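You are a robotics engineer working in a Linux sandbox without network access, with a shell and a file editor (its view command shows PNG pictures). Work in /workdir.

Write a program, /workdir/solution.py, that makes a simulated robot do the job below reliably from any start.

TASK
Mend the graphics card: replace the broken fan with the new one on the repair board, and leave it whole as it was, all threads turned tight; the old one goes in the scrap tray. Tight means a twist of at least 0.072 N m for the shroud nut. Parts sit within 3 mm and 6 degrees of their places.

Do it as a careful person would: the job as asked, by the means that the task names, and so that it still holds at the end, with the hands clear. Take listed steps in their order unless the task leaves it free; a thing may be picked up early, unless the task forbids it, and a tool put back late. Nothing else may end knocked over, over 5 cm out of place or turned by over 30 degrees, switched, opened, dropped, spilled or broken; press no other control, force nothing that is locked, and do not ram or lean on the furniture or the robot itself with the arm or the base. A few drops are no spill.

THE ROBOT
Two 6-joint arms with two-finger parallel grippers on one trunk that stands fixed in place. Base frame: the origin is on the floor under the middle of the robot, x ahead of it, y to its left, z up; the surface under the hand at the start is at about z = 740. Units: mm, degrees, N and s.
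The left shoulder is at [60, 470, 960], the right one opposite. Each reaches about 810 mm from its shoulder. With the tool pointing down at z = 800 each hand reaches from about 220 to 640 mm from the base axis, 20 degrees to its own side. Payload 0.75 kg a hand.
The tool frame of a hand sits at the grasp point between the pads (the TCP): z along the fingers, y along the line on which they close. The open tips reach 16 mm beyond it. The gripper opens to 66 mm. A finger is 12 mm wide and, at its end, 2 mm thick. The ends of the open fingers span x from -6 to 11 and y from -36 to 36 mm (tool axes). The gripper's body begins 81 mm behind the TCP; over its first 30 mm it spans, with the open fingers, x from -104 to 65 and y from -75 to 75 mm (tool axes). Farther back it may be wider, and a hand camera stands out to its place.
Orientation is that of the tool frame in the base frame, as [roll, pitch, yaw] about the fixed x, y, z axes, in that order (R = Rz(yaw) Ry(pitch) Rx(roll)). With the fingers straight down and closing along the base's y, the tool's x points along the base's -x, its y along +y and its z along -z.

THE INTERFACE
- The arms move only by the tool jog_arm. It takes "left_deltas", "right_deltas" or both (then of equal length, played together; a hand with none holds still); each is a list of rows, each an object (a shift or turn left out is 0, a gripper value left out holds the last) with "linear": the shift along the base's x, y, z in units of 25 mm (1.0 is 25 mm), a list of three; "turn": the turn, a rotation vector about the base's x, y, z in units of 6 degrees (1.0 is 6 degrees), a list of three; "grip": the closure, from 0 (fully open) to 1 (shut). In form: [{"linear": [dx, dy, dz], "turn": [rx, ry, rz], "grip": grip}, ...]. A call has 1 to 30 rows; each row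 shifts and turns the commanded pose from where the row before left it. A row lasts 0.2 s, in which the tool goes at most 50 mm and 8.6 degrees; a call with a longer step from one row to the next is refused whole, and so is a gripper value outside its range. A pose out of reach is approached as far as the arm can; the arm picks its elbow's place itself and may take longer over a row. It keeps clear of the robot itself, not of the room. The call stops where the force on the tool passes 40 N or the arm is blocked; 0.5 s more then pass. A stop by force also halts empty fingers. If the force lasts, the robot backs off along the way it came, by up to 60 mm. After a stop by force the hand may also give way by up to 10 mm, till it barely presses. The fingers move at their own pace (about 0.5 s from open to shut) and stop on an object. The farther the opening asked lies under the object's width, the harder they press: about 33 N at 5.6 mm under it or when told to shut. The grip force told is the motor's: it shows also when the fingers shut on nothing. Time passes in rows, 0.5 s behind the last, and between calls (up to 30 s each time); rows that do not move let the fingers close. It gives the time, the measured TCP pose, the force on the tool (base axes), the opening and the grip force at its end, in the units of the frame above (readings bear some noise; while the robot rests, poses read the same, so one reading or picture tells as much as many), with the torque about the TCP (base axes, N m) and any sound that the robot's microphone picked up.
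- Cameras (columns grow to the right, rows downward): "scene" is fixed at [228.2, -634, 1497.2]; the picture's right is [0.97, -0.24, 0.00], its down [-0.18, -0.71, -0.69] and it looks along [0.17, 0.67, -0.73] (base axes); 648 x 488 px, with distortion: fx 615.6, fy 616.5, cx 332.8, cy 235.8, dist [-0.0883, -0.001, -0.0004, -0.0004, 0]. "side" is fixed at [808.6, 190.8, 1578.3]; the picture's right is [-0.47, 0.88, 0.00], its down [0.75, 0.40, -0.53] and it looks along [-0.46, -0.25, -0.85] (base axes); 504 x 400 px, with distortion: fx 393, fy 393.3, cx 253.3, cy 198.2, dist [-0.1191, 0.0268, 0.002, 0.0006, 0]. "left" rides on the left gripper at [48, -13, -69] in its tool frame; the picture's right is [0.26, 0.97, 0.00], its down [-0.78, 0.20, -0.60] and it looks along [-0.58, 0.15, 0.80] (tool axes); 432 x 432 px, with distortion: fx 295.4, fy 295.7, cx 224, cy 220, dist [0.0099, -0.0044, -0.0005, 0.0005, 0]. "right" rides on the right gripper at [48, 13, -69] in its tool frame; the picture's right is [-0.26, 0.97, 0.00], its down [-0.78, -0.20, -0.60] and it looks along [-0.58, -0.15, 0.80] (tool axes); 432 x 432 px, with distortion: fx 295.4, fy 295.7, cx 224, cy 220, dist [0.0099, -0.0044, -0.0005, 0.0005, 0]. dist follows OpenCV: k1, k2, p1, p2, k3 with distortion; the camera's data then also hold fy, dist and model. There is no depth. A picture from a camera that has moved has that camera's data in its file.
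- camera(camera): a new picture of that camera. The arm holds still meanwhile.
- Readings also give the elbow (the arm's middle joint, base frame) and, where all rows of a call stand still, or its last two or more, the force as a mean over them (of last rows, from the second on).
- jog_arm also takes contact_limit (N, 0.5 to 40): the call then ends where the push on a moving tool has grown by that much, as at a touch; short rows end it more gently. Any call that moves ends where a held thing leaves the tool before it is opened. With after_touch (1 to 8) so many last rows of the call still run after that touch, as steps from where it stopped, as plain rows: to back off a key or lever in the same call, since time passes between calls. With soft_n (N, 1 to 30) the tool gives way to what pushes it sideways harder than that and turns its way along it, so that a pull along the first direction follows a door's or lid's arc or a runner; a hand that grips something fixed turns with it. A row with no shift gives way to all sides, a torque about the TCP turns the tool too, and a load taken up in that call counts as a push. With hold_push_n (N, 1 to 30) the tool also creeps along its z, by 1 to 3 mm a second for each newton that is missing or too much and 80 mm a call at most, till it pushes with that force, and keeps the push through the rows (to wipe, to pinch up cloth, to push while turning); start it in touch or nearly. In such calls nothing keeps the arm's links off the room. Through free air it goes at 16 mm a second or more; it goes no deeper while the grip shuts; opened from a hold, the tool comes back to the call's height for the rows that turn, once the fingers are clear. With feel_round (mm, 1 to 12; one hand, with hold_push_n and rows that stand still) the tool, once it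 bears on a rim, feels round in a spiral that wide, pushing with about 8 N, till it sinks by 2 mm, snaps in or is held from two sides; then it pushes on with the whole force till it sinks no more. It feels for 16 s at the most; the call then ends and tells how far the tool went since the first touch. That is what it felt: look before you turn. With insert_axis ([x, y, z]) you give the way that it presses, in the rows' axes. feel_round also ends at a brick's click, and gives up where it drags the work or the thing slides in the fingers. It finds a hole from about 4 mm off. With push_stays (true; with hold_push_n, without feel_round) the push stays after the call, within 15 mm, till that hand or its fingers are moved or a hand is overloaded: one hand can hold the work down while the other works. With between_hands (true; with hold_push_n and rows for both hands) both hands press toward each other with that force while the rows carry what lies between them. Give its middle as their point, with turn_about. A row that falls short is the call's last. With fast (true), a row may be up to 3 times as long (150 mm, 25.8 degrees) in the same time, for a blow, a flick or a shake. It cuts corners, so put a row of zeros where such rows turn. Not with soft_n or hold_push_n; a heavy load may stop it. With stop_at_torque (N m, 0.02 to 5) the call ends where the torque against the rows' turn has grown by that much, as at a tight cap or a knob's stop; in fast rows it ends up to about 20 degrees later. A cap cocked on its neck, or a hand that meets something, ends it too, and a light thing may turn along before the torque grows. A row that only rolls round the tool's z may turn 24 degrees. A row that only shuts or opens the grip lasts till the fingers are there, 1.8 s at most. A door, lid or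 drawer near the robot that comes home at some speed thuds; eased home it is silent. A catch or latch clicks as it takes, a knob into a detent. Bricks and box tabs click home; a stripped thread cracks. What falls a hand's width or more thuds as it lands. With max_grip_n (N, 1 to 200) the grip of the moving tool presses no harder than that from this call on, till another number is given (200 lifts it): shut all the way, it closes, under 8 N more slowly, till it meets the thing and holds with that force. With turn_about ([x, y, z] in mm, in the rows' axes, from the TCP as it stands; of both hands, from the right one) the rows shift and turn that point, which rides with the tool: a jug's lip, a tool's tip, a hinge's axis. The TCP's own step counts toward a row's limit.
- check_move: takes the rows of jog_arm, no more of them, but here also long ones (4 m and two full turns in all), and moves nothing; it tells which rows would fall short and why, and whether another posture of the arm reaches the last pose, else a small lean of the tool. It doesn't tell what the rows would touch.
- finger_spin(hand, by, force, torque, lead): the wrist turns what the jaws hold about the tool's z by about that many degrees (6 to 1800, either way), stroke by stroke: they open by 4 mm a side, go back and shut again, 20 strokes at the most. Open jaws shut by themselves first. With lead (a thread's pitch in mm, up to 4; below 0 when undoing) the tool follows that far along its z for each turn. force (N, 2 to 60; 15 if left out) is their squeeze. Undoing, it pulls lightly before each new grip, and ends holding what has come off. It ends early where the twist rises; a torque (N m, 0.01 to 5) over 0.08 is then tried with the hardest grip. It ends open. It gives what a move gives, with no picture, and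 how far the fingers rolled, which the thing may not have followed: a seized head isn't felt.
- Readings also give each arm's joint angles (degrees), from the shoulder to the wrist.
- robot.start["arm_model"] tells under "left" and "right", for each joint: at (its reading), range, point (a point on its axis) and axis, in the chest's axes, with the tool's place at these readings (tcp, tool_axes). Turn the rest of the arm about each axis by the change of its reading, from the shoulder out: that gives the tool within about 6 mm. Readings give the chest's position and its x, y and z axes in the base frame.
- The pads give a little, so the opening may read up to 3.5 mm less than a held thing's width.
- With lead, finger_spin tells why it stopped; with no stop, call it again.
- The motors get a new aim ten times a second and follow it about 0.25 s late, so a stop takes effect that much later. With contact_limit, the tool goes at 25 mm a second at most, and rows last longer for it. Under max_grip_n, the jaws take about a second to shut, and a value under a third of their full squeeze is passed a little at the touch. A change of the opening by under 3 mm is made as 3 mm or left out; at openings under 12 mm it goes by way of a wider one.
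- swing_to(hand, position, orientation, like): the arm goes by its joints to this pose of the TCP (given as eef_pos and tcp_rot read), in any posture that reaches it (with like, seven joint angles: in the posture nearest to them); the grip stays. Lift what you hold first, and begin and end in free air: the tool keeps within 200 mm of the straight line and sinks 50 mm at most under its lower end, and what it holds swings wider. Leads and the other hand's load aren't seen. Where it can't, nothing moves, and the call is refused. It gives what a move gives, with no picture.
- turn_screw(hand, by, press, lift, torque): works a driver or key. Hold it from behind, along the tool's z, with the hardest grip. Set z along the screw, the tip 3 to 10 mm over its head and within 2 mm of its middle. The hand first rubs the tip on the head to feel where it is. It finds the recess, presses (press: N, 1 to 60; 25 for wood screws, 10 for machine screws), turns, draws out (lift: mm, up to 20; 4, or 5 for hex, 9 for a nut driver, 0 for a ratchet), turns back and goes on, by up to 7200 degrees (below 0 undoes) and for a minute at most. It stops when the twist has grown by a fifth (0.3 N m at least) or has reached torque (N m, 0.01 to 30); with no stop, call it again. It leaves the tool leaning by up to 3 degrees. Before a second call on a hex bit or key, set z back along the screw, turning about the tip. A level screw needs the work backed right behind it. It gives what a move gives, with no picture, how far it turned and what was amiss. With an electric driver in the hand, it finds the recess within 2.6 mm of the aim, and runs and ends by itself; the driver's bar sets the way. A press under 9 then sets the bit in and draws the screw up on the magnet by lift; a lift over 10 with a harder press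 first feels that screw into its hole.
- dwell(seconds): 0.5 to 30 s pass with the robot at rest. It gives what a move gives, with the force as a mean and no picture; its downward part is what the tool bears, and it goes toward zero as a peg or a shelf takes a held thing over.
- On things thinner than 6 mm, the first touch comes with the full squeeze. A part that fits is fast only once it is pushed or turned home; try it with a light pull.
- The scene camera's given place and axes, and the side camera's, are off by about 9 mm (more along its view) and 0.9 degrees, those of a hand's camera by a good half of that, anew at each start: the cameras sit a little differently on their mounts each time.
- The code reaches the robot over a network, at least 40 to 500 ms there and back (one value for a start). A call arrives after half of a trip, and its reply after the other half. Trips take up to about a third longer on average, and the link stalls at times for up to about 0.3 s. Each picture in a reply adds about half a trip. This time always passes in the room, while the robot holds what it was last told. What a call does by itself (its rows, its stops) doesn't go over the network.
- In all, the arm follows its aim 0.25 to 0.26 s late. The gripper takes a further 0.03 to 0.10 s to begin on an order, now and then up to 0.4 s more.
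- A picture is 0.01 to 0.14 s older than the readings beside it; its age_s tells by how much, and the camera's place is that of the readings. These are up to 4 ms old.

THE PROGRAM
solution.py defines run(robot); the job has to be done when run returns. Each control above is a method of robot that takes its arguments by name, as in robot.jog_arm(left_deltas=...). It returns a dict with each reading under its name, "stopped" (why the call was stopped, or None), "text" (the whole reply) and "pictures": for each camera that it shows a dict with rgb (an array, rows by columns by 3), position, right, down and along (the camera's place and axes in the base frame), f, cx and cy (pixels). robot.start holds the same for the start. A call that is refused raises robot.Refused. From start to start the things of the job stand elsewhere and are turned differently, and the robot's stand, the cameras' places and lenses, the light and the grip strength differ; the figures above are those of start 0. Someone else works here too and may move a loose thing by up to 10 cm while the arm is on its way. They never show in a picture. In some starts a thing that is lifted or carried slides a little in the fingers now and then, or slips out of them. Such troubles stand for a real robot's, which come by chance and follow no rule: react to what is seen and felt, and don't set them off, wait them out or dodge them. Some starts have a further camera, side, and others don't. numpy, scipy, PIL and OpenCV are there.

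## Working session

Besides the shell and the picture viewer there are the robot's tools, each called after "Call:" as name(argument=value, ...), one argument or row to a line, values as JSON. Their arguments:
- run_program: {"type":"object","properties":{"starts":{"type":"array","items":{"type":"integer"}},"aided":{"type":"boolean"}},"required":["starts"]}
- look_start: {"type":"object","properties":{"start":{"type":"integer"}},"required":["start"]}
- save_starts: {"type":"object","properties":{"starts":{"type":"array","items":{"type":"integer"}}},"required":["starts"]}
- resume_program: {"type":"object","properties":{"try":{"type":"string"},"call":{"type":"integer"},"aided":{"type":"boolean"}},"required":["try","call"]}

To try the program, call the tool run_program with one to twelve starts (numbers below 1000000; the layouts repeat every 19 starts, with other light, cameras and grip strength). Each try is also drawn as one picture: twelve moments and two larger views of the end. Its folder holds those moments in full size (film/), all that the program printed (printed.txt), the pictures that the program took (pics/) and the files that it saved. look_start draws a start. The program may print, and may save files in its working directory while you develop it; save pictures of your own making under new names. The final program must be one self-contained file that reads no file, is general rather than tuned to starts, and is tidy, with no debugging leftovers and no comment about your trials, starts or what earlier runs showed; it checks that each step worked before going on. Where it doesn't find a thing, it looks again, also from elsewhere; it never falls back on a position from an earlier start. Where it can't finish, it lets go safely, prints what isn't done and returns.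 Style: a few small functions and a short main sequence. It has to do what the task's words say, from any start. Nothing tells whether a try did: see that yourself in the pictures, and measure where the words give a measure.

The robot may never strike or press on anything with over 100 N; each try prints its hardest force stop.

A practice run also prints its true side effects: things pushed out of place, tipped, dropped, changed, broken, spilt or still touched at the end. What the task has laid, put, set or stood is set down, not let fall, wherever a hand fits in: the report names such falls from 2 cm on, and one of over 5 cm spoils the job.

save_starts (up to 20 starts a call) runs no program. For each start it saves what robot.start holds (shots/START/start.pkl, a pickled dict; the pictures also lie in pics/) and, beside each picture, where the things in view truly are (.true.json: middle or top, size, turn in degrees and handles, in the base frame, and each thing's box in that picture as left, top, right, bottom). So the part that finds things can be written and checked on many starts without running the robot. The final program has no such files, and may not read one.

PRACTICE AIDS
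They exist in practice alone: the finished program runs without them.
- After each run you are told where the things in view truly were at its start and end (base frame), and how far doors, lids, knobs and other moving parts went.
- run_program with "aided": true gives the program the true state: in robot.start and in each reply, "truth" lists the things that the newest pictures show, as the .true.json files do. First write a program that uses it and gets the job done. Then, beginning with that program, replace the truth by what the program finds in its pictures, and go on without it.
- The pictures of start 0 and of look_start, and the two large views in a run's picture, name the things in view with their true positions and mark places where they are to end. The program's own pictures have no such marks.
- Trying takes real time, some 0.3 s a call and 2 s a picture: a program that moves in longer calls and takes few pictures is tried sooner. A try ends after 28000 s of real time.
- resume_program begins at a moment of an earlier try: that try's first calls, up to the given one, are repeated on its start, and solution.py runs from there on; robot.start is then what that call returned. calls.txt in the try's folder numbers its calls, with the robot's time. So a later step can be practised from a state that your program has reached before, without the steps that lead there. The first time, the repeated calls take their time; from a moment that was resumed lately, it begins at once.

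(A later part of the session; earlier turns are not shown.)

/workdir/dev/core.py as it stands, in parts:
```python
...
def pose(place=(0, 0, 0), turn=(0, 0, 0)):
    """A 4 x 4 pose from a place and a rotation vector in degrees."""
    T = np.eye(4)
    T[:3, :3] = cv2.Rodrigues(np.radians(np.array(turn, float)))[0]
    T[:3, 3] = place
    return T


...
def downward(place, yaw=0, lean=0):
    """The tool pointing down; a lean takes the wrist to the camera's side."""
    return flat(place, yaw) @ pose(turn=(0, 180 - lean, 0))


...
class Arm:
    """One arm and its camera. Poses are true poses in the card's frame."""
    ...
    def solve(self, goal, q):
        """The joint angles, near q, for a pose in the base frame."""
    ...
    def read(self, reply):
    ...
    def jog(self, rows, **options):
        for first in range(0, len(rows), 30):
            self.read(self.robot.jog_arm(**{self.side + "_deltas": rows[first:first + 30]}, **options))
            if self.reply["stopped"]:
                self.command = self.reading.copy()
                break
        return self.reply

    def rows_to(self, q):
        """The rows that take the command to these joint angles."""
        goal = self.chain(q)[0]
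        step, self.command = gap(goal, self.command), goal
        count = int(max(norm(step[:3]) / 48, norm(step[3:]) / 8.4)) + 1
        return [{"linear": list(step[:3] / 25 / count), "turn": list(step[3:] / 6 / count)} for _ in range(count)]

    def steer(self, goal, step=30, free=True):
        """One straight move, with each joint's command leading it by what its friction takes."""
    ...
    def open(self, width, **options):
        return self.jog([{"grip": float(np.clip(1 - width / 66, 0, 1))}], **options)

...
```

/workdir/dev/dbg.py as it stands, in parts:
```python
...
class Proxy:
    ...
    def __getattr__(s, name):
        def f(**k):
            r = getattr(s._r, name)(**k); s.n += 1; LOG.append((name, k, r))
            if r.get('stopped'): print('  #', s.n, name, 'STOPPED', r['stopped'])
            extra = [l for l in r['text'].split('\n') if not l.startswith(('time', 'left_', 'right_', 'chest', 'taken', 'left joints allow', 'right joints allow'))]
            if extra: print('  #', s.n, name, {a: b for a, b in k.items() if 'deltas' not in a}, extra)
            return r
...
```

View /workdir/a.png

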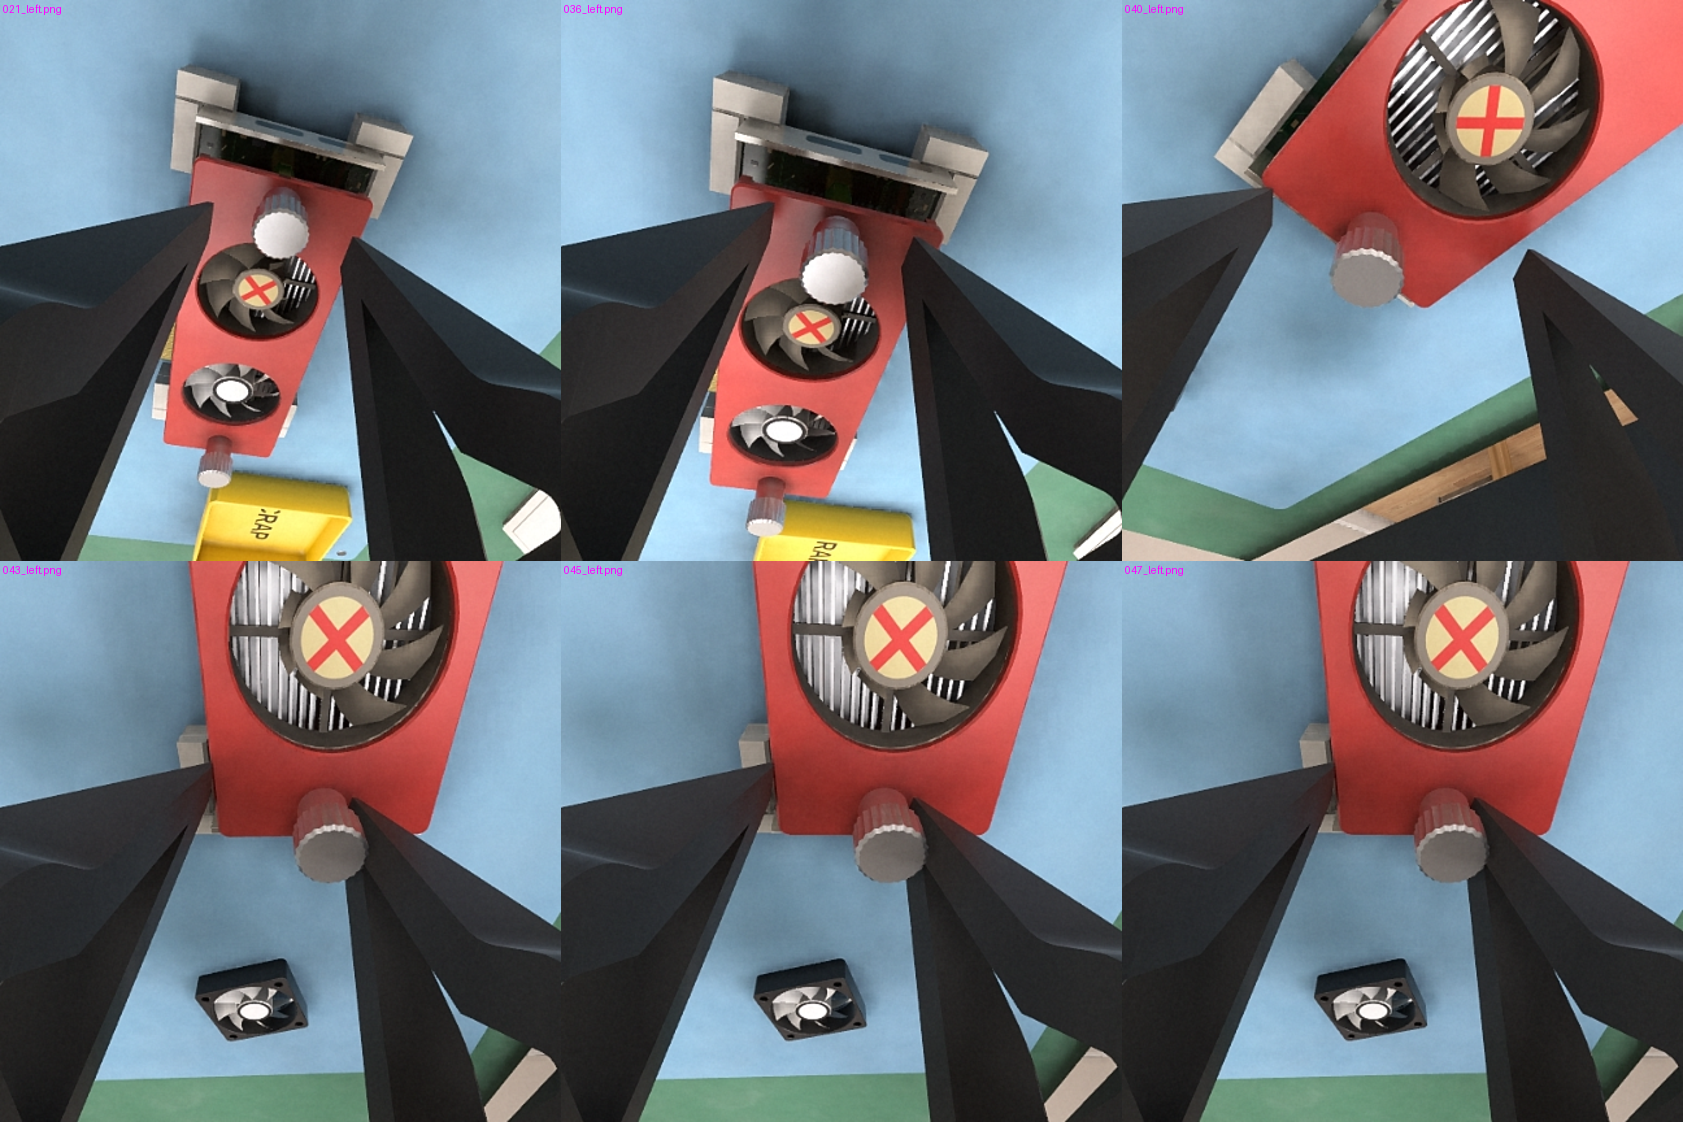

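```bash
cd /workdir && cat > dev/t6.py <<'E'
import pickle,sys
exec(open('/workdir/dev/core.py').read())
np.set_printoptions(precision=2, suppress=True, linewidth=220)
LOG,STATE=pickle.load(open(sys.argv[1]+'/log.pkl','rb'))
class Rb: start=LOG[0][2]
def trace(side,LOG=LOG):
    A=Arm(Rb,side,np.zeros(4)); cmd=A.reading.copy()
    cmd=downward(cmd[:3,3]+(0,0,6))
    out=[]
    for i,(n,k,r) in enumerate(LOG[1:],1):
        if side+'_eef_pos' not in r: continue
        rows=k.get(side+'_deltas',[])
        for w in rows:
            cmd[:3,3]+=np.array(w.get('linear',[0,0,0]))*25
            cmd[:3,:3]=pose(turn=np.array(w.get('turn',[0,0,0]))*6)[:3,:3]@cmd[:3,:3]
        q0=A.q.copy();A.read(r)
        if n!='jog_arm' or r['stopped']: 
            if n!='dwell': cmd=A.reading.copy()
        qc=A.solve(cmd,A.q)
        out.append((i,len(rows),A.q.copy(),A.q-q0,qc,qc-A.q,r))
    return out
if __name__=='__main__':
    o=trace(sys.argv[2]); p=None
    for i,n,q,dq,qc,lead,r in o:
        if int(sys.argv[3])<=i<=int(sys.argv[4]): print(i,n,'dcmd',qc-p if p is not None else '','dq',dq,'lead',lead,'F',r[sys.argv[2]+'_ft_force'],r[sys.argv[2]+'_wrist_torque'][2])
        p=qc
E
python3 dev/t6.py runs/005_start9 left 1 31; grep -n "go left" runs/005_start9/printed.txt | head -8; python3 - <<'E'
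import pickle
LOG,STATE=pickle.load(open('/workdir/runs/005_start9/log.pkl','rb'))
for i in (31,33,35):
    for t in LOG[i][2]['truth']:
        if 'nut' in t['name'] or 'stud' in t['name']: print(i,t)
E
```

```text
1 5 dcmd  dq [ -3.66 -15.11  27.44  -0.18 -13.62  -3.93] lead [ 0.02 -1.54  0.46 -0.28 -0.23  0.5 ] F [4.8, -4.7, 0.6] -0.07
2 0 dcmd [ 0. -0.  0. -0. -0.  0.] dq [ 0.01 -0.07  0.25 -0.   -0.18  0.01] lead [ 0.01 -1.47  0.21 -0.28 -0.05  0.49] F [6.2, -5.0, 0.4] -0.05
3 5 dcmd [ 12.18  18.46 -11.22   0.21  -5.89  12.35] dq [12.   16.93 -9.99  0.1  -5.89 12.25] lead [ 0.19  0.06 -1.02 -0.17 -0.05  0.59] F [-4.5, 5.7, 1.3] -0.05
4 1 dcmd [-0.59 -2.3  -0.86 -0.4   0.95 -0.01] dq [-0.4  -0.54 -1.48 -0.43  0.91  0.3 ] lead [ 0.   -1.7  -0.4  -0.15 -0.01  0.29] F [0.3, -0.3, -4.4] 0.06
5 1 dcmd [ 0.41  2.03  1.45  0.61 -0.79 -0.56] dq [ 0.05  0.71  0.54  0.47 -0.51 -0.57] lead [ 0.36 -0.38  0.51 -0.01 -0.3   0.3 ] F [1.0, -1.5, 2.8] -0.05
6 1 dcmd [-0. -0.  0.  0. -0. -0.] dq [-0.    0.03  0.03  0.   -0.05  0.1 ] lead [ 0.36 -0.4   0.49 -0.01 -0.24  0.2 ] F [1.2, -0.9, 3.0] 0.03
8 1 dcmd [ 0.  0. -0. -0.  0.  0.] dq [-0.   -0.05  0.36  0.08 -0.24 -0.34] lead [ 0.37 -0.35  0.12 -0.09 -0.    0.54] F [0.4, -0.6, 2.0] -0.01
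10 5 dcmd [  5.69  18.34 -30.62  -0.42  11.5    6.07] dq [  6.06  18.56 -30.23  -0.29  11.56   6.39] lead [-0.   -0.57 -0.27 -0.23 -0.06  0.22] F [-6.0, 7.8, -0.4] -0.03
12 14 dcmd [ -1.4   -3.49  11.83  -0.8  -10.56 -92.57] dq [ -1.22  -2.13  11.38  -0.9  -10.29 -92.31] lead [-0.18 -1.93  0.18 -0.14 -0.34 -0.03] F [5.5, -10.0, -1.7] -0.05
13 1 dcmd [ 0.35 -0.01  0.22 -1.54 -0.77  0.84] dq [-0.03  0.07  0.13 -1.23 -0.74  0.63] lead [ 0.2  -2.    0.28 -0.45 -0.37  0.17] F [4.7, -6.6, -2.7] 0.04
14 1 dcmd [ 0.38 -0.05  0.09 -0.33 -0.    0.24] dq [ 0.27 -0.09  0.07 -0.24 -0.03 -0.12] lead [ 0.31 -1.97  0.3  -0.54 -0.34  0.53] F [7.1, -8.6, -2.4] 0.0
16 1 dcmd [ 0.  0. -0. -0.  0.  0.] dq [ 0.11  0.04 -0.06 -0.32  0.07  0.35] lead [ 0.2  -2.01  0.36 -0.22 -0.41  0.18] F [5.2, -6.5, -2.3] 0.03
17 1 dcmd [ 0.    4.08  1.04  0.38 -3.41 -0.05] dq [ 0.01  2.55  0.75  0.22 -2.98  0.03] lead [ 0.19 -0.48  0.64 -0.06 -0.84  0.09] F [0.4, -1.1, 3.3] -0.03
19 1 dcmd [-0.44 -1.69  0.13  0.12 -0.36 -0.02] dq [-0.03  0.    0.15  0.11 -0.45 -0.07] lead [-0.22 -2.17  0.62 -0.04 -0.75  0.14] F [4.7, -7.9, -2.2] 0.04
20 1 dcmd [-0.05 -0.08  0.03 -0.01  0.55  0.01] dq [-0.12 -0.1   0.15  0.21  0.21 -0.14] lead [-0.15 -2.15  0.5  -0.27 -0.4   0.29] F [5.0, -6.4, -4.1] -0.06
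21 1 dcmd [ 0.51  0.02 -1.02 -0.43 -0.54 -0.02] dq [ 0.18 -0.15 -0.38 -0.28 -0.14  0.12] lead [ 0.18 -1.98 -0.13 -0.42 -0.8   0.14] F [0.7, -0.3, -3.3] 0.03
22 1 dcmd [-0.5   1.64  1.08  0.46 -0.02  0.02] dq [-0.4   0.01  1.    0.22 -0.62 -0.19] lead [ 0.09 -0.35 -0.04 -0.18 -0.21  0.35] F [1.4, -2.3, 2.5] -0.03
23 1 dcmd [ 0.53  0.17 -1.37 -0.51  0.62  0.33] dq [ 0.19  0.37 -1.15 -0.21  0.88 -0.03] lead [ 0.43 -0.55 -0.27 -0.48 -0.47  0.72] F [-5.4, 7.7, 0.3] 0.01
24 1 dcmd [ 0.09 -1.85  1.    0.02 -0.62  0.22] dq [ 0.05 -0.7   0.86 -0.11 -0.72  0.23] lead [ 0.47 -1.69 -0.13 -0.34 -0.37  0.7 ] F [6.7, -8.9, -2.1] 0.0
25 8 dcmd [ 0.05  4.16  0.57  0.4  -3.23 -0.04] dq [ 0.18  2.87  0.09  0.17 -2.92  0.2 ] lead [ 0.34 -0.41  0.35 -0.12 -0.68  0.46] F [0.3, -0.3, 3.2] -0.08
26 1 dcmd [-0.45 -1.45  0.28  0.    0.64 -0.61] dq [-0.08 -0.09  0.21 -0.04  0.09 -0.16] lead [-0.04 -1.77  0.42 -0.08 -0.13  0.01] F [5.3, -6.7, -2.9] 0.01
27 1 dcmd [-0.06  1.39  0.17 -0.01  0.07  0.01] dq [-0.03  0.07  0.18  0.03  0.39 -0.06] lead [-0.06 -0.45  0.42 -0.12 -0.45  0.08] F [1.1, -0.8, 2.7] 0.01
28 1 dcmd [-0.03 -1.38 -0.77  0.03 -0.6  -0.03] dq [-0.    0.01 -0.27  0.17 -0.26 -0.08] lead [-0.09 -1.84 -0.08 -0.26 -0.79  0.13] F [-0.8, 1.4, -1.0] -0.01
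29 1 dcmd [-0.03 -0.06  0.85 -0.31  0.   -0.  ] dq [-0.   -0.05  0.03 -0.05 -0.26  0.04] lead [-0.12 -1.85  0.74 -0.52 -0.52  0.09] F [2.8, -4.7, -3.0] 0.02
30 1 dcmd [-0.03 -0.    0.19 -0.12  0.3   0.01] dq [ 0.03  0.07 -0.11 -0.35  0.44  0.1 ] lead [-0.18 -1.92  1.03 -0.28 -0.66 -0.  ] F [2.9, -3.2, -2.3] 0.01
1:  go left [-30. 250. 200.] calls 1 miss [-0.3 -0.8 -2.7  0.2  0.3  0.4] # 1
3:  go left [-30. 150. 150.] calls 3 miss [-0.5  0.1  2.9 -0.2 -0.3  0. ] # 5
5:  go left [  0.  40. 150.] calls 1 miss [ 2.8  1.1  3.6 -0.3 -0.1  0. ] # 10
7:  go left [  0.  69. 110.] calls 3 miss [-0.64 -0.15 -0.43  0.11 -0.02  0.21] # 14
9:  go left [ 0. 69. 85.] calls 1 miss [ 0.22 -0.29 -0.35 -0.23 -0.16  0.07] # 17
11:  go left [ 0. 69. 85.] calls 6 miss [-0.7  -0.55 -2.05  0.33  0.42  0.05] # 24
12:  go left [ 0. 69. 62.] calls 6 miss [-0.76  0.6  -0.71 -0.11  0.17  0.16] # 30
120:  go left [11.49 70.42 76.8 ] calls 4 miss [ 1.62  0.57 -0.2   0.09 -0.26  0.09] # 43
31 {'name': 'shroud nut', 'centre': [343.0, 91.0, 799.0], 'size': [16.0, 16.0, 20.0], 'yaw': -90.0, 'tilt': 0, 'foot_top_z': [789.0, 809.0]}
31 {'name': 'shroud nut', 'centre': [343.0, -47.0, 799.0], 'size': [16.0, 16.0, 20.0], 'yaw': -90.0, 'tilt': 0, 'foot_top_z': [789.0, 809.0]}
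33 {'name': 'shroud nut', 'centre': [343.0, 91.0, 800.0], 'size': [16.0, 16.0, 20.0], 'yaw': 140.0, 'tilt': 0, 'foot_top_z': [790.0, 810.0]}
33 {'name': 'shroud nut', 'centre': [343.0, -47.0, 799.0], 'size': [16.0, 16.0, 20.0], 'yaw': -90.0, 'tilt': 0, 'foot_top_z': [789.0, 809.0]}
35 {'name': 'shroud nut', 'centre': [342.0, 91.0, 801.0], 'size': [16.0, 16.0, 20.0], 'yaw': 122.0, 'tilt': 0, 'foot_top_z': [791.0, 811.0]}
35 {'name': 'shroud nut', 'centre': [342.0, -47.0, 799.0], 'size': [16.0, 16.0, 20.0], 'yaw': -89.0, 'tilt': 0, 'foot_top_z': [789.0, 809.0]}
```

```bash
cd /workdir && python3 - <<'E'
import pickle,numpy as np
LOG,STATE=pickle.load(open('/workdir/runs/005_start9/log.pkl','rb'))
for i,(n,k,r) in enumerate(LOG[:31]):
    if 'left_eef_pos' in r: print(i,'L' if 'left_deltas' in k else '-',r['left_eef_pos'],r['left_tcp_rot'],r['left_joint angles'],'|',r['right_eef_pos'],r['right_tcp_rot'],r['right_joint angles'])
E
```

```text
0 - [367.6, 196.4, 991.4] [179.5, -0.8, 179.9] [41.6, 11.7, 0.0, 88.0, 0.2, 81.2, 41.4] | [375.8, -179.6, 1008.3] [-179.3, -0.8, -179.7] [42.6, 14.8, 0.0, 80.3, 0.0, 86.0, 42.2]
1 L [313.3, 272.8, 950.7] [-179.8, 0.3, 179.6] [37.9, -3.4, 0.0, 115.4, 0.0, 67.6, 37.5] | [375.9, -179.7, 1008.3] [-179.2, -0.8, -179.7] [42.6, 14.8, 0.0, 80.3, 0.0, 86.0, 42.2]
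2 - [312.7, 273.2, 949.9] [-179.8, 0.3, 179.6] [37.9, -3.5, 0.0, 115.7, 0.0, 67.4, 37.5] | [311.6, -227.6, 951.3] [179.9, 0.1, 179.8] [43.9, 1.8, 0.0, 109.1, 0.1, 69.0, 44.0]
3 L [309.2, 173.5, 892.0] [179.5, -0.5, 179.9] [50.0, 13.5, 0.0, 105.7, 0.1, 61.6, 49.8] | [311.2, -228.0, 951.0] [179.9, 0.1, 179.8] [43.9, 1.7, 0.0, 109.3, 0.1, 68.9, 44.0]
4 L [316.3, 171.4, 902.5] [-179.9, 0.5, -179.6] [49.6, 12.9, 0.0, 104.2, -0.4, 62.5, 50.1] | [311.2, -228.0, 951.0] [179.9, 0.1, 179.8] [43.9, 1.7, 0.0, 109.3, 0.1, 68.9, 44.0]
5 L [313.5, 171.9, 895.1] [179.8, -0.3, -180.0] [49.5, 13.7, 0.0, 104.7, 0.2, 62.0, 49.4] | [311.2, -228.0, 951.0] [179.9, 0.1, 179.8] [43.9, 1.7, 0.0, 109.3, 0.1, 68.9, 44.0]
6 L [313.5, 171.9, 894.8] [179.8, -0.3, -179.9] [49.5, 13.7, 0.0, 104.7, 0.1, 62.0, 49.5] | [311.2, -228.0, 951.0] [179.9, 0.1, 179.8] [43.9, 1.7, 0.0, 109.3, 0.1, 68.9, 44.0]
8 L [312.5, 172.7, 893.5] [179.8, -0.4, 179.8] [49.5, 13.7, 0.0, 105.0, 0.2, 61.7, 49.2] | [311.2, -228.0, 951.0] [179.9, 0.1, 179.8] [43.9, 1.7, 0.0, 109.3, 0.1, 68.9, 44.0]
10 L [340.2, 60.9, 894.4] [179.7, -0.1, -180.0] [55.6, 32.1, 0.0, 74.9, 0.0, 73.2, 55.5] | [311.2, -227.9, 951.0] [179.9, 0.1, 179.8] [43.9, 1.7, 0.0, 109.3, 0.1, 68.9, 44.0]
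12 L [337.9, 86.9, 857.1] [178.9, 0.1, 88.5] [54.4, 30.1, 0.0, 86.2, -1.0, 63.0, -36.8] | [311.2, -227.9, 951.0] [179.9, 0.1, 179.8] [43.9, 1.7, 0.0, 109.3, 0.1, 68.9, 44.0]
13 L [342.2, 87.8, 856.1] [177.7, -0.1, 88.6] [54.4, 30.1, 0.0, 86.4, -2.2, 62.2, -36.1] | [311.2, -227.9, 951.0] [179.9, 0.1, 179.8] [43.9, 1.7, 0.0, 109.3, 0.1, 68.9, 44.0]
14 L [340.9, 87.0, 856.5] [177.5, -0.2, 88.1] [54.6, 30.1, 0.0, 86.4, -2.4, 62.2, -36.2] | [311.2, -227.9, 951.0] [179.9, 0.1, 179.8] [43.9, 1.7, 0.0, 109.3, 0.1, 68.9, 44.0]
16 L [341.0, 87.0, 856.5] [177.3, -0.4, 88.2] [54.7, 30.1, 0.0, 86.4, -2.7, 62.2, -35.9] | [311.2, -227.9, 951.0] [179.9, 0.1, 179.8] [43.9, 1.7, 0.0, 109.3, 0.1, 68.9, 44.0]
17 L [340.6, 85.8, 832.0] [177.7, -0.5, 88.2] [54.8, 32.6, 0.0, 87.1, -2.5, 59.3, -35.8] | [311.2, -227.9, 951.0] [179.9, 0.1, 179.8] [43.9, 1.7, 0.0, 109.3, 0.1, 68.9, 44.0]
19 L [340.9, 85.2, 831.3] [177.6, -0.2, 88.2] [54.7, 32.7, 0.0, 87.2, -2.4, 58.9, -35.9] | [311.2, -227.9, 951.0] [179.9, 0.1, 179.8] [43.9, 1.7, 0.0, 109.3, 0.1, 68.9, 44.0]
20 L [340.4, 86.6, 831.4] [177.9, -0.3, 88.3] [54.6, 32.5, 0.0, 87.5, -2.2, 59.0, -36.0] | [311.2, -227.9, 951.0] [179.9, 0.1, 179.8] [43.9, 1.7, 0.0, 109.3, 0.1, 68.9, 44.0]
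21 L [341.7, 83.6, 834.5] [177.3, 0.1, 88.1] [54.8, 32.4, 0.0, 87.0, -2.5, 58.9, -36.0] | [311.2, -227.9, 951.0] [179.9, 0.1, 179.8] [43.9, 1.7, 0.0, 109.3, 0.1, 68.9, 44.0]
22 L [341.5, 88.4, 829.8] [177.7, -0.1, 88.4] [54.4, 32.4, 0.0, 88.0, -2.2, 58.4, -36.1] | [311.2, -228.0, 951.0] [179.9, 0.1, 179.8] [43.9, 1.7, 0.0, 109.3, 0.1, 68.9, 44.0]
23 L [342.6, 85.3, 832.0] [177.6, -0.3, 88.1] [54.6, 32.7, 0.0, 87.0, -2.5, 59.1, -36.1] | [311.2, -228.0, 951.0] [179.9, 0.1, 179.8] [43.9, 1.7, 0.0, 109.3, 0.1, 68.9, 44.0]
24 L [341.8, 86.2, 833.9] [177.2, 0.1, 88.2] [54.6, 32.1, 0.0, 87.7, -2.6, 58.5, -35.9] | [311.2, -228.0, 951.0] [179.9, 0.1, 179.8] [43.9, 1.7, 0.0, 109.3, 0.1, 68.9, 44.0]
25 L [341.5, 82.7, 809.8] [177.4, 0.2, 88.2] [54.8, 34.9, 0.0, 87.9, -2.4, 55.5, -35.7] | [311.2, -228.0, 951.0] [179.9, 0.1, 179.8] [43.9, 1.7, 0.0, 109.3, 0.1, 68.9, 44.0]
26 L [341.3, 84.3, 809.6] [177.5, 0.0, 88.1] [54.7, 34.9, 0.0, 88.0, -2.4, 55.7, -35.9] | [311.2, -228.0, 951.0] [179.9, 0.1, 179.8] [43.9, 1.7, 0.0, 109.3, 0.1, 68.9, 44.0]
27 L [339.9, 86.6, 808.2] [177.9, -0.5, 88.1] [54.7, 34.9, 0.0, 88.2, -2.4, 56.0, -36.0] | [311.2, -228.0, 951.0] [179.9, 0.1, 179.8] [43.9, 1.7, 0.0, 109.3, 0.1, 68.9, 44.0]
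28 L [341.0, 84.2, 809.3] [177.7, 0.0, 88.1] [54.7, 34.9, 0.0, 88.0, -2.3, 55.7, -36.0] | [311.2, -228.0, 951.0] [179.9, 0.1, 179.8] [43.9, 1.7, 0.0, 109.3, 0.1, 68.9, 44.0]
29 L [341.6, 83.6, 809.6] [177.5, 0.2, 88.1] [54.7, 34.9, 0.0, 88.0, -2.3, 55.5, -36.0] | [311.2, -228.0, 951.0] [179.9, 0.1, 179.8] [43.9, 1.7, 0.0, 109.3, 0.1, 68.9, 44.0]
30 L [341.7, 84.9, 809.5] [177.5, -0.3, 88.0] [54.7, 34.9, 0.0, 88.0, -2.6, 55.9, -35.9] | [311.2, -228.0, 951.0] [179.9, 0.1, 179.8] [43.9, 1.7, 0.0, 109.3, 0.1, 68.9, 44.0]
```

```bash
cd /workdir && ls runs/003_start5; sed -n 1,80p runs/003_start5/solution.py; python3 - <<'E'
import pickle,numpy as np
import glob
print(glob.glob('/workdir/runs/003_start5/*.pkl'))
E
```

```text
calls.txt
film
film.png
log.pkl
pics
printed.txt
solution.py
import numpy as np, pickle, time
from scipy.spatial.transform import Rotation as Rot
DOWN = np.diag([-1.,1.,-1.])
def Rz(d): return Rot.from_euler('z',d,degrees=True).as_matrix()
def Ry(d): return Rot.from_euler('y',d,degrees=True).as_matrix()
def Rx(d): return Rot.from_euler('x',d,degrees=True).as_matrix()
class B:
    def __init__(s,robot):
        s.r=robot; s.last=robot.start; s.log=[]; s.truth=robot.start.get('truth')
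    def pose(s,h):
        return np.array(s.last[h+'_eef_pos'],float), Rot.from_euler('xyz',s.last[h+'_tcp_rot'],degrees=True).as_matrix()
    def call(s,name,verbose=False,**k):
        r=getattr(s.r,name)(**k)
        if 'left_eef_pos' in r: s.last=r
        if verbose: print(name,r['text'])
        s.log.append((name,k,r))
        return r
    def rows(s,dp,rv,step=30,grip=None,tail=0):
        n=int(max(1,np.ceil(np.linalg.norm(dp)/step),np.ceil(np.linalg.norm(rv)/7)))
        rows=[dict(linear=list(map(float,np.array(dp)/n/25)),turn=list(map(float,np.array(rv)/n/6))) for i in range(n)]
        if grip is not None: rows[0]['grip']=grip
        return rows+[{} for i in range(tail)]
    def go(s,h,p,R=None,step=30,grip=None,tail=0,**k):
        p0,R0=s.pose(h)
        if R is None: R=R0
        rv=Rot.from_matrix(R@R0.T).as_rotvec(degrees=True)
        r=s.call('jog_arm',**{h+'_deltas':s.rows(np.array(p)-p0,rv,step,grip,tail)},**k)
        p1,R1=s.pose(h)
        print('go',h,np.round(p,1),'err',np.round(p1-p,1),np.round(Rot.from_matrix(R1@R.T).as_rotvec(degrees=True),1),'F',r[h+'_ft_force'],r['stopped'],list(r['pictures']),r['time'])
        return r
    def cam(s,c): return s.call('camera',camera=c)
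    def save(s): pickle.dump(s.log,open('log.pkl','wb'))
def run(robot):
    b=B(robot)
    C=np.array([393,22,789.])
    b.go('right',[300,-300,1000],DOWN)
    b.go('left',C+[0,69,70],DOWN)
    def j(rows,tag,**k):
        p0,R0=b.pose('left')
        r=b.call('jog_arm',left_deltas=rows,**k)
        p1,R1=b.pose('left')
        print(tag,'d',np.round(p1-p0,1),np.round(Rot.from_matrix(R1@R0.T).as_rotvec(degrees=True),1),'p',p1,'F',r['left_ft_force'],r['left_wrist_torque'],r['left_joint angles'],r['time'])
    for i in range(3): j([{}],'zero')
    j([{}]*10,'zero10')
    for i in range(8): j([dict(linear=[1/25,0,0])],'x+1')
    for i in range(8): j([dict(linear=[-1/25,0,0])],'x-1')
    for i in range(6): j([dict(linear=[0,0,-1/25])],'z-1')
    for i in range(6): j([dict(linear=[0,0,1/25])],'z+1')
    for i in range(3): j([dict(linear=[0,0,-5/25])],'z-5')
    for i in range(3): j([dict(linear=[0,0,5/25])],'z+5')
    for i in range(3): j([dict(linear=[0,5/25,0]),{},{},{},{},{}],'y+5 t')
    for i in range(3): j([dict(linear=[0,-5/25,0]),{},{},{},{},{}],'y-5 t')
    for i in range(3): j([dict(turn=[1/6,0,0])],'rx+1')
    for i in range(3): j([dict(turn=[0,0,1/6])],'rz+1')
    r=b.call('dwell',seconds=5); print(r['text'])
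    r=b.call('check_move',left_deltas=[dict(linear=[0,-6,0])]); print(r)
    b.save()
['/workdir/runs/003_start5/log.pkl']
```

```bash
cd /workdir && python3 - <<'E'
import pickle,numpy as np
L=pickle.load(open('/workdir/runs/003_start5/log.pkl','rb'))
for i,(n,k,r) in enumerate(L):
    if 'left_eef_pos' in r: print(i,len(k.get('left_deltas',[])),{a:np.round(np.array(b)*(25 if a=='linear' else 6),1).tolist() for a,b in (k.get('left_deltas') or [{}])[0].items()},r['left_eef_pos'],r['left_tcp_rot'],r['left_joint angles'])
E
```

```text
0 0 {} [308.4, 173.7, 1056.9] [179.3, -0.5, 179.9] [50.1, 5.9, 0.0, 83.3, 0.0, 91.7, 49.9]
1 8 {'linear': [10.6, -10.3, -24.7], 'turn': [-0.1, -0.1, 0.0]} [389.7, 94.4, 858.5] [179.5, -0.3, 179.7] [48.7, 35.6, 0.0, 76.0, 0.0, 68.9, 48.4]
2 1 {} [390.0, 94.1, 858.5] [179.6, -0.3, 179.7] [48.7, 35.7, 0.0, 75.9, 0.0, 68.9, 48.4]
3 1 {} [390.0, 94.1, 858.5] [179.6, -0.3, 179.7] [48.7, 35.7, 0.0, 75.9, 0.0, 68.9, 48.4]
4 1 {} [390.0, 94.1, 858.5] [179.6, -0.3, 179.7] [48.7, 35.7, 0.0, 75.9, 0.0, 68.9, 48.4]
5 10 {} [390.0, 94.1, 858.5] [179.6, -0.3, 179.7] [48.7, 35.7, 0.0, 75.9, 0.0, 68.9, 48.4]
6 1 {'linear': [1.0, 0.0, 0.0]} [390.9, 94.1, 858.9] [179.6, -0.3, 179.7] [48.7, 35.7, 0.0, 75.9, 0.0, 68.9, 48.3]
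7 1 {'linear': [1.0, 0.0, 0.0]} [391.0, 94.2, 858.9] [179.6, -0.3, 179.7] [48.7, 35.7, 0.0, 75.9, 0.0, 68.9, 48.3]
8 1 {'linear': [1.0, 0.0, 0.0]} [393.0, 93.9, 859.3] [179.8, -0.1, 179.7] [48.5, 35.9, 0.0, 75.5, 0.0, 68.9, 48.2]
9 1 {'linear': [1.0, 0.0, 0.0]} [393.0, 93.9, 859.3] [179.8, -0.1, 179.7] [48.5, 35.9, 0.0, 75.5, 0.0, 68.9, 48.2]
10 1 {'linear': [1.0, 0.0, 0.0]} [394.4, 94.1, 859.4] [179.9, -0.1, 179.7] [48.4, 35.9, 0.0, 75.4, 0.0, 68.9, 48.0]
11 1 {'linear': [1.0, 0.0, 0.0]} [395.1, 93.2, 859.0] [179.9, 0.0, 179.7] [48.4, 36.1, 0.0, 75.0, 0.0, 68.9, 48.0]
12 1 {'linear': [1.0, 0.0, 0.0]} [396.8, 93.1, 859.2] [179.9, 0.0, 179.6] [48.2, 36.3, 0.0, 74.7, 0.0, 69.1, 47.8]
13 1 {'linear': [1.0, 0.0, 0.0]} [397.8, 93.1, 859.2] [179.9, 0.0, 179.7] [48.1, 36.4, 0.0, 74.5, 0.0, 69.1, 47.7]
14 1 {'linear': [-1.0, 0.0, 0.0]} [397.8, 93.1, 859.3] [179.9, 0.0, 179.7] [48.1, 36.4, 0.0, 74.5, 0.0, 69.1, 47.7]
15 1 {'linear': [-1.0, 0.0, 0.0]} [397.8, 93.1, 859.3] [179.9, 0.0, 179.7] [48.1, 36.4, 0.0, 74.5, 0.0, 69.1, 47.7]
16 1 {'linear': [-1.0, 0.0, 0.0]} [397.8, 93.1, 859.3] [179.9, 0.0, 179.7] [48.1, 36.4, 0.0, 74.5, 0.0, 69.1, 47.7]
17 1 {'linear': [-1.0, 0.0, 0.0]} [397.8, 93.2, 859.3] [179.9, 0.0, 179.7] [48.1, 36.4, 0.0, 74.5, 0.0, 69.1, 47.7]
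18 1 {'linear': [-1.0, 0.0, 0.0]} [397.0, 93.7, 858.4] [179.8, -0.1, 179.7] [48.2, 36.4, 0.0, 74.7, 0.0, 69.1, 47.8]
19 1 {'linear': [-1.0, 0.0, 0.0]} [395.7, 94.3, 856.9] [179.7, -0.2, 179.7] [48.2, 36.4, 0.0, 75.0, 0.0, 69.0, 47.9]
20 1 {'linear': [-1.0, 0.0, 0.0]} [394.3, 94.1, 856.2] [179.6, -0.3, 179.7] [48.4, 36.4, 0.0, 75.2, 0.0, 69.0, 48.0]
21 1 {'linear': [-1.0, 0.0, 0.0]} [392.2, 95.0, 853.8] [179.4, -0.5, 179.7] [48.5, 36.4, 0.0, 75.7, 0.0, 68.8, 48.2]
22 1 {'linear': [0.0, 0.0, -1.0]} [392.2, 95.2, 853.0] [179.4, -0.5, 179.7] [48.5, 36.4, 0.0, 75.8, 0.0, 68.6, 48.2]
23 1 {'linear': [0.0, 0.0, -1.0]} [392.2, 95.2, 853.0] [179.4, -0.5, 179.7] [48.5, 36.4, 0.0, 75.8, 0.0, 68.6, 48.2]
24 1 {'linear': [0.0, 0.0, -1.0]} [392.4, 95.0, 853.0] [179.4, -0.5, 179.7] [48.5, 36.4, 0.0, 75.8, 0.0, 68.5, 48.2]
25 1 {'linear': [0.0, 0.0, -1.0]} [392.2, 94.8, 852.3] [179.6, -0.3, 179.7] [48.5, 36.4, 0.0, 76.0, 0.0, 68.2, 48.2]
26 1 {'linear': [0.0, 0.0, -1.0]} [392.4, 94.5, 852.3] [179.7, -0.3, 179.7] [48.5, 36.4, 0.0, 76.0, 0.0, 68.1, 48.2]
27 1 {'linear': [0.0, 0.0, -1.0]} [392.5, 94.6, 851.7] [179.7, -0.2, 179.8] [48.5, 36.4, 0.0, 76.2, 0.0, 67.9, 48.2]
28 1 {'linear': [0.0, 0.0, 1.0]} [392.4, 94.5, 851.7] [179.7, -0.2, 179.8] [48.5, 36.4, 0.0, 76.2, 0.0, 67.9, 48.2]
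29 1 {'linear': [0.0, 0.0, 1.0]} [392.4, 94.5, 851.7] [179.7, -0.2, 179.8] [48.5, 36.4, 0.0, 76.2, 0.0, 67.9, 48.2]
30 1 {'linear': [0.0, 0.0, 1.0]} [392.1, 94.8, 851.7] [179.6, -0.3, 179.8] [48.5, 36.4, 0.0, 76.1, 0.0, 68.0, 48.2]
31 1 {'linear': [0.0, 0.0, 1.0]} [391.9, 94.8, 851.6] [179.5, -0.4, 179.8] [48.5, 36.4, 0.0, 76.2, 0.0, 68.1, 48.2]
32 1 {'linear': [0.0, 0.0, 1.0]} [391.7, 95.1, 851.6] [179.5, -0.4, 179.8] [48.5, 36.4, 0.0, 76.2, 0.0, 68.2, 48.2]
33 1 {'linear': [0.0, 0.0, 1.0]} [391.7, 95.1, 851.6] [179.5, -0.4, 179.8] [48.5, 36.4, 0.0, 76.2, 0.0, 68.2, 48.2]
34 1 {'linear': [0.0, 0.0, -5.0]} [391.9, 94.9, 850.7] [179.6, -0.3, 179.8] [48.5, 36.4, 0.0, 76.3, 0.0, 67.9, 48.2]
35 1 {'linear': [0.0, 0.0, -5.0]} [392.6, 94.0, 849.8] [179.9, 0.0, 179.7] [48.5, 36.4, 0.0, 76.5, 0.0, 67.2, 48.2]
36 1 {'linear': [0.0, 0.0, -5.0]} [392.8, 93.6, 847.6] [-179.9, 0.1, 179.7] [48.5, 36.6, 0.0, 76.7, 0.0, 66.7, 48.2]
37 1 {'linear': [0.0, 0.0, 5.0]} [392.3, 94.5, 846.9] [179.9, -0.1, 179.7] [48.5, 36.6, 0.0, 76.8, 0.0, 66.9, 48.2]
38 1 {'linear': [0.0, 0.0, 5.0]} [390.8, 96.0, 847.1] [179.4, -0.5, 179.8] [48.5, 36.6, 0.0, 76.7, 0.0, 67.5, 48.2]
39 1 {'linear': [0.0, 0.0, 5.0]} [390.3, 97.0, 848.1] [179.1, -0.8, 179.8] [48.5, 36.6, 0.0, 76.5, 0.0, 68.2, 48.2]
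40 6 {'linear': [0.0, 5.0, 0.0]} [389.0, 98.3, 847.3] [178.8, -1.0, 179.7] [48.5, 36.5, 0.0, 76.8, 0.0, 68.2, 48.1]
41 6 {'linear': [0.0, 5.0, 0.0]} [389.6, 103.4, 847.1] [178.9, -1.0, 179.7] [48.0, 35.8, 0.0, 78.1, 0.0, 67.6, 47.7]
42 6 {'linear': [0.0, 5.0, 0.0]} [389.0, 109.0, 847.6] [179.0, -0.9, 179.8] [47.6, 34.9, 0.0, 79.7, 0.0, 66.8, 47.3]
43 6 {'linear': [0.0, -5.0, 0.0]} [390.3, 107.2, 849.7] [179.2, -0.7, -179.9] [47.7, 34.9, 0.0, 79.2, 0.0, 66.9, 47.7]
44 6 {'linear': [0.0, -5.0, 0.0]} [391.8, 100.9, 856.5] [179.8, -0.1, -179.9] [48.0, 34.9, 0.0, 77.8, 0.0, 67.6, 48.1]
45 6 {'linear': [0.0, -5.0, 0.0]} [391.9, 95.1, 859.8] [-179.9, 0.1, -179.9] [48.5, 35.2, 0.0, 76.6, 0.0, 68.1, 48.5]
46 1 {'turn': [1.0, 0.0, 0.0]} [390.9, 95.1, 859.2] [179.5, -0.1, -179.8] [48.7, 35.6, 0.0, 76.0, -0.3, 68.9, 48.9]
47 1 {'turn': [1.0, 0.0, 0.0]} [390.7, 94.7, 859.7] [178.3, 0.1, -179.8] [49.1, 36.1, 0.0, 75.0, -1.2, 70.2, 49.6]
48 1 {'turn': [1.0, 0.0, 0.0]} [391.4, 95.3, 859.3] [177.4, -0.1, -179.8] [49.1, 36.6, 0.0, 74.1, -1.7, 71.3, 49.9]
49 1 {'turn': [0.0, 0.0, 1.0]} [390.7, 95.0, 859.3] [176.9, 0.0, -179.4] [49.4, 36.8, 0.0, 73.8, -2.1, 71.8, 50.6]
50 1 {'turn': [0.0, 0.0, 1.0]} [390.7, 94.3, 859.5] [177.1, -0.1, -178.5] [49.4, 36.9, 0.0, 73.7, -1.9, 71.8, 51.4]
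51 1 {'turn': [0.0, 0.0, 1.0]} [390.1, 94.2, 858.7] [177.1, -0.1, -177.3] [49.4, 37.0, 0.0, 73.7, -1.7, 71.8, 52.6]
52 0 {} [390.1, 94.2, 858.7] [177.1, -0.1, -177.3] [49.4, 37.0, 0.0, 73.7, -1.7, 71.8, 52.6]
```

```bash
cd /workdir && sed -i "s/'left joints allow', 'right joints allow'))/'left joints allow', 'right joints allow', 'stops so far'))/" dev/dbg.py && cat > dev/exp2.py <<'E'

def run(robot):
    C=np.array([343,22,748.])
    A=Arm(robot,'left',np.r_[-C,0])
    A.command=downward(A.reading[:3,3]+(0,0,6))
    A.steer(downward((0,69,110),-90))
    def j(rows,tag):
        q0=A.q.copy(); r=A.jog(rows)
        print(tag,'dq',A.q-q0,'lead',A.solve(A.command,A.q)-A.q,r['left_joint angles'],r['left_eef_pos'],r['time'])
    for i in range(4): j([{}],'zero')
    for i in range(4): j([{'grip':0.3*(1-i%2)}],'grip')
    for i in range(3): j([{}],'zero')
    for i in range(6): j([{'turn':[0,0,0.001*(-1)**i]}],'tinyturn')
    for i in range(6): j([{'linear':[0,0,0.001*(-1)**i]}],'tinylin')
    qc=A.solve(A.command,A.q)
    for joint,step,n in ((5,0.15,8),(0,0.08,10),(4,0.15,8),(2,0.2,8)):
        for s in (1,-1):
            for i in range(n):
                qc[joint]+=s*step; j(A.rows_to(qc),'j%d %+d'%(joint,s))
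E
cat dev/core.py dev/exp2.py dev/dbg.py > solution.py
```

```text
(no output)
```

Call:
run_program(
  starts=[9],
  aided=true,
)

```text
start 9: the program ran to its end; ended at 94 s after 92 calls; force stops 0; side effects: none; picture: runs/006_start9/film.png
truly, at the start (base frame, mm): fan shroud middle [343.0, 22.0, 783.0], turned -90.0 degrees; fan middle [365.0, 238.0, 754.0], turned -73.0 degrees; fan middle [343.0, -9.0, 780.0], turned -90.0 degrees; shroud nut middle [343.0, 91.0, 799.0], turned -90.0 degrees; shroud nut middle [343.0, -47.0, 799.0], turned -90.0 degrees; broken fan middle [343.0, 53.0, 780.0], turned -90.0 degrees; scrap tray top [403.0, -213.0, 752.0], turned -90.0 degrees; scrap tray middle [403.0, -213.0, 760.0], turned -90.0 degrees; graphics card middle [339.0, 23.0, 777.0], turned -90.0 degrees; repair board middle [363.0, 22.0, 752.0], turned -90.0 degrees; graphics card leaflet middle [687.0, 28.0, 873.0], turned -81.0 degrees
truly, at the end (base frame, mm): fan shroud middle [343.0, 22.0, 783.0], turned -90.0 degrees; fan middle [365.0, 238.0, 754.0], turned -73.0 degrees; fan middle [343.0, -9.0, 780.0], turned -90.0 degrees; shroud nut middle [343.0, 91.0, 799.0], turned -90.0 degrees; shroud nut middle [343.0, -47.0, 799.0], turned -90.0 degrees; broken fan middle [343.0, 53.0, 780.0], turned -90.0 degrees; scrap tray top [403.0, -213.0, 752.0], turned -90.0 degrees; graphics card middle [339.0, 23.0, 777.0], turned -90.0 degrees; repair board middle [363.0, 22.0, 752.0], turned -90.0 degrees; scrap tray middle [403.0, -213.0, 760.0], turned -90.0 degrees; graphics card leaflet middle [687.0, 28.0, 873.0], turned -81.0 degrees
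08  0.05  0.07 -0.21 -0.02] lead [ 0.14 -0.96  0.31 -0.37 -0.57  0.49] [53.3, 32.3, 0.0, 84.9, 0.5, 64.5, -37.5] [340.7, 90.7, 844.8] 79.4
j2 +1 dq [-0.01  0.03  0.41  0.   -0.43 -0.01] lead [ 0.15 -0.98  0.11 -0.37 -0.14  0.5 ] [53.3, 32.3, 0.0, 85.3, 0.5, 64.1, -37.5] [340.2, 91.5, 842.7] 80.3
j2 +1 dq [-0.05 -0.03  0.19 -0.08  0.42 -0.1 ] lead [ 0.2  -0.96  0.12 -0.29 -0.55  0.6 ] [53.3, 32.3, 0.0, 85.5, 0.4, 64.5, -37.5] [339.2, 93.9, 842.1] 81.3
j2 +1 dq [0. 0. 0. 0. 0. 0.] lead [ 0.2  -0.96  0.32 -0.29 -0.55  0.6 ] [53.3, 32.3, 0.0, 85.5, 0.4, 64.5, -37.5] [339.2, 93.9, 842.1] 82.3
j2 +1 dq [0. 0. 0. 0. 0. 0.] lead [ 0.2  -0.96  0.52 -0.29 -0.55  0.6 ] [53.3, 32.3, 0.0, 85.5, 0.4, 64.5, -37.5] [339.2, 93.9, 842.1] 83.3
j2 +1 dq [ 0.06 -0.    0.51 -0.04 -0.29  0.18] lead [ 0.14 -0.96  0.21 -0.25 -0.26  0.43] [53.3, 32.3, 0.0, 85.9, 0.4, 64.2, -37.5] [337.7, 95.3, 839.8] 84.4
j2 +1 dq [-0.01  0.02  0.03  0.12  0.3  -0.16] lead [ 0.15 -0.97  0.38 -0.37 -0.56  0.58] [53.3, 32.3, 0.0, 86.0, 0.5, 64.5, -37.6] [336.7, 96.1, 839.6] 85.4
j2 +1 dq [-0.01  0.02 -0.01 -0.01 -0.   -0.11] lead [ 0.15 -0.99  0.59 -0.37 -0.56  0.69] [53.3, 32.3, 0.0, 86.0, 0.5, 64.5, -37.6] [336.8, 96.1, 839.5] 86.5
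j2 -1 dq [-0.  0. -0.  0.  0. -0.] lead [ 0.15 -0.99  0.39 -0.37 -0.56  0.69] [53.3, 32.3, 0.0, 86.0, 0.5, 64.5, -37.7] [336.8, 96.1, 839.5] 87.5
j2 -1 dq [-0.01  0.01 -0.04  0.02  0.17 -0.01] lead [ 0.16 -1.01  0.24 -0.39 -0.73  0.7 ] [53.3, 32.3, 0.0, 86.0, 0.5, 64.6, -37.7] [336.6, 96.4, 839.6] 88.4
j2 -1 dq [ 0.01 -0.05  0.08 -0.01 -0.17  0.11] lead [ 0.15 -0.96 -0.05 -0.37 -0.55  0.59] [53.3, 32.3, 0.0, 86.0, 0.5, 64.6, -37.6] [336.7, 96.2, 839.6] 89.4
j2 -1 dq [-0.    0.03 -0.1  -0.    0.07 -0.  ] lead [ 0.16 -0.99 -0.15 -0.37 -0.62  0.59] [53.3, 32.3, 0.0, 85.9, 0.5, 64.5, -37.6] [336.9, 96.0, 839.8] 90.4
j2 -1 dq [-0.03 -0.03 -0.34  0.04  0.15 -0.05] lead [ 0.19 -0.96 -0.01 -0.42 -0.77  0.64] [53.3, 32.3, 0.0, 85.6, 0.5, 64.7, -37.6] [337.9, 94.8, 841.6] 91.4
j2 -1 dq [ 0.04  0.   -0.31 -0.04  0.03  0.05] lead [ 0.15 -0.96  0.1  -0.38 -0.8   0.59] [53.3, 32.3, 0.0, 85.3, 0.5, 64.7, -37.6] [338.8, 93.3, 843.0] 92.3
j2 -1 dq [-0.01  0.01 -0.02 -0.    0.01 -0.01] lead [ 0.16 -0.97 -0.08 -0.38 -0.81  0.6 ] [53.3, 32.3, 0.0, 85.3, 0.5, 64.7, -37.6] [338.9, 93.3, 843.0] 93.3
j2 -1 dq [-0.    0.01 -0.41 -0.04  0.12  0.01] lead [ 0.16 -0.98  0.13 -0.33 -0.93  0.59] [53.3, 32.3, 0.0, 84.9, 0.5, 64.7, -37.6] [340.2, 91.8, 844.8] 94.2
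real 54.620850563049316 cpu 0.39838304
```

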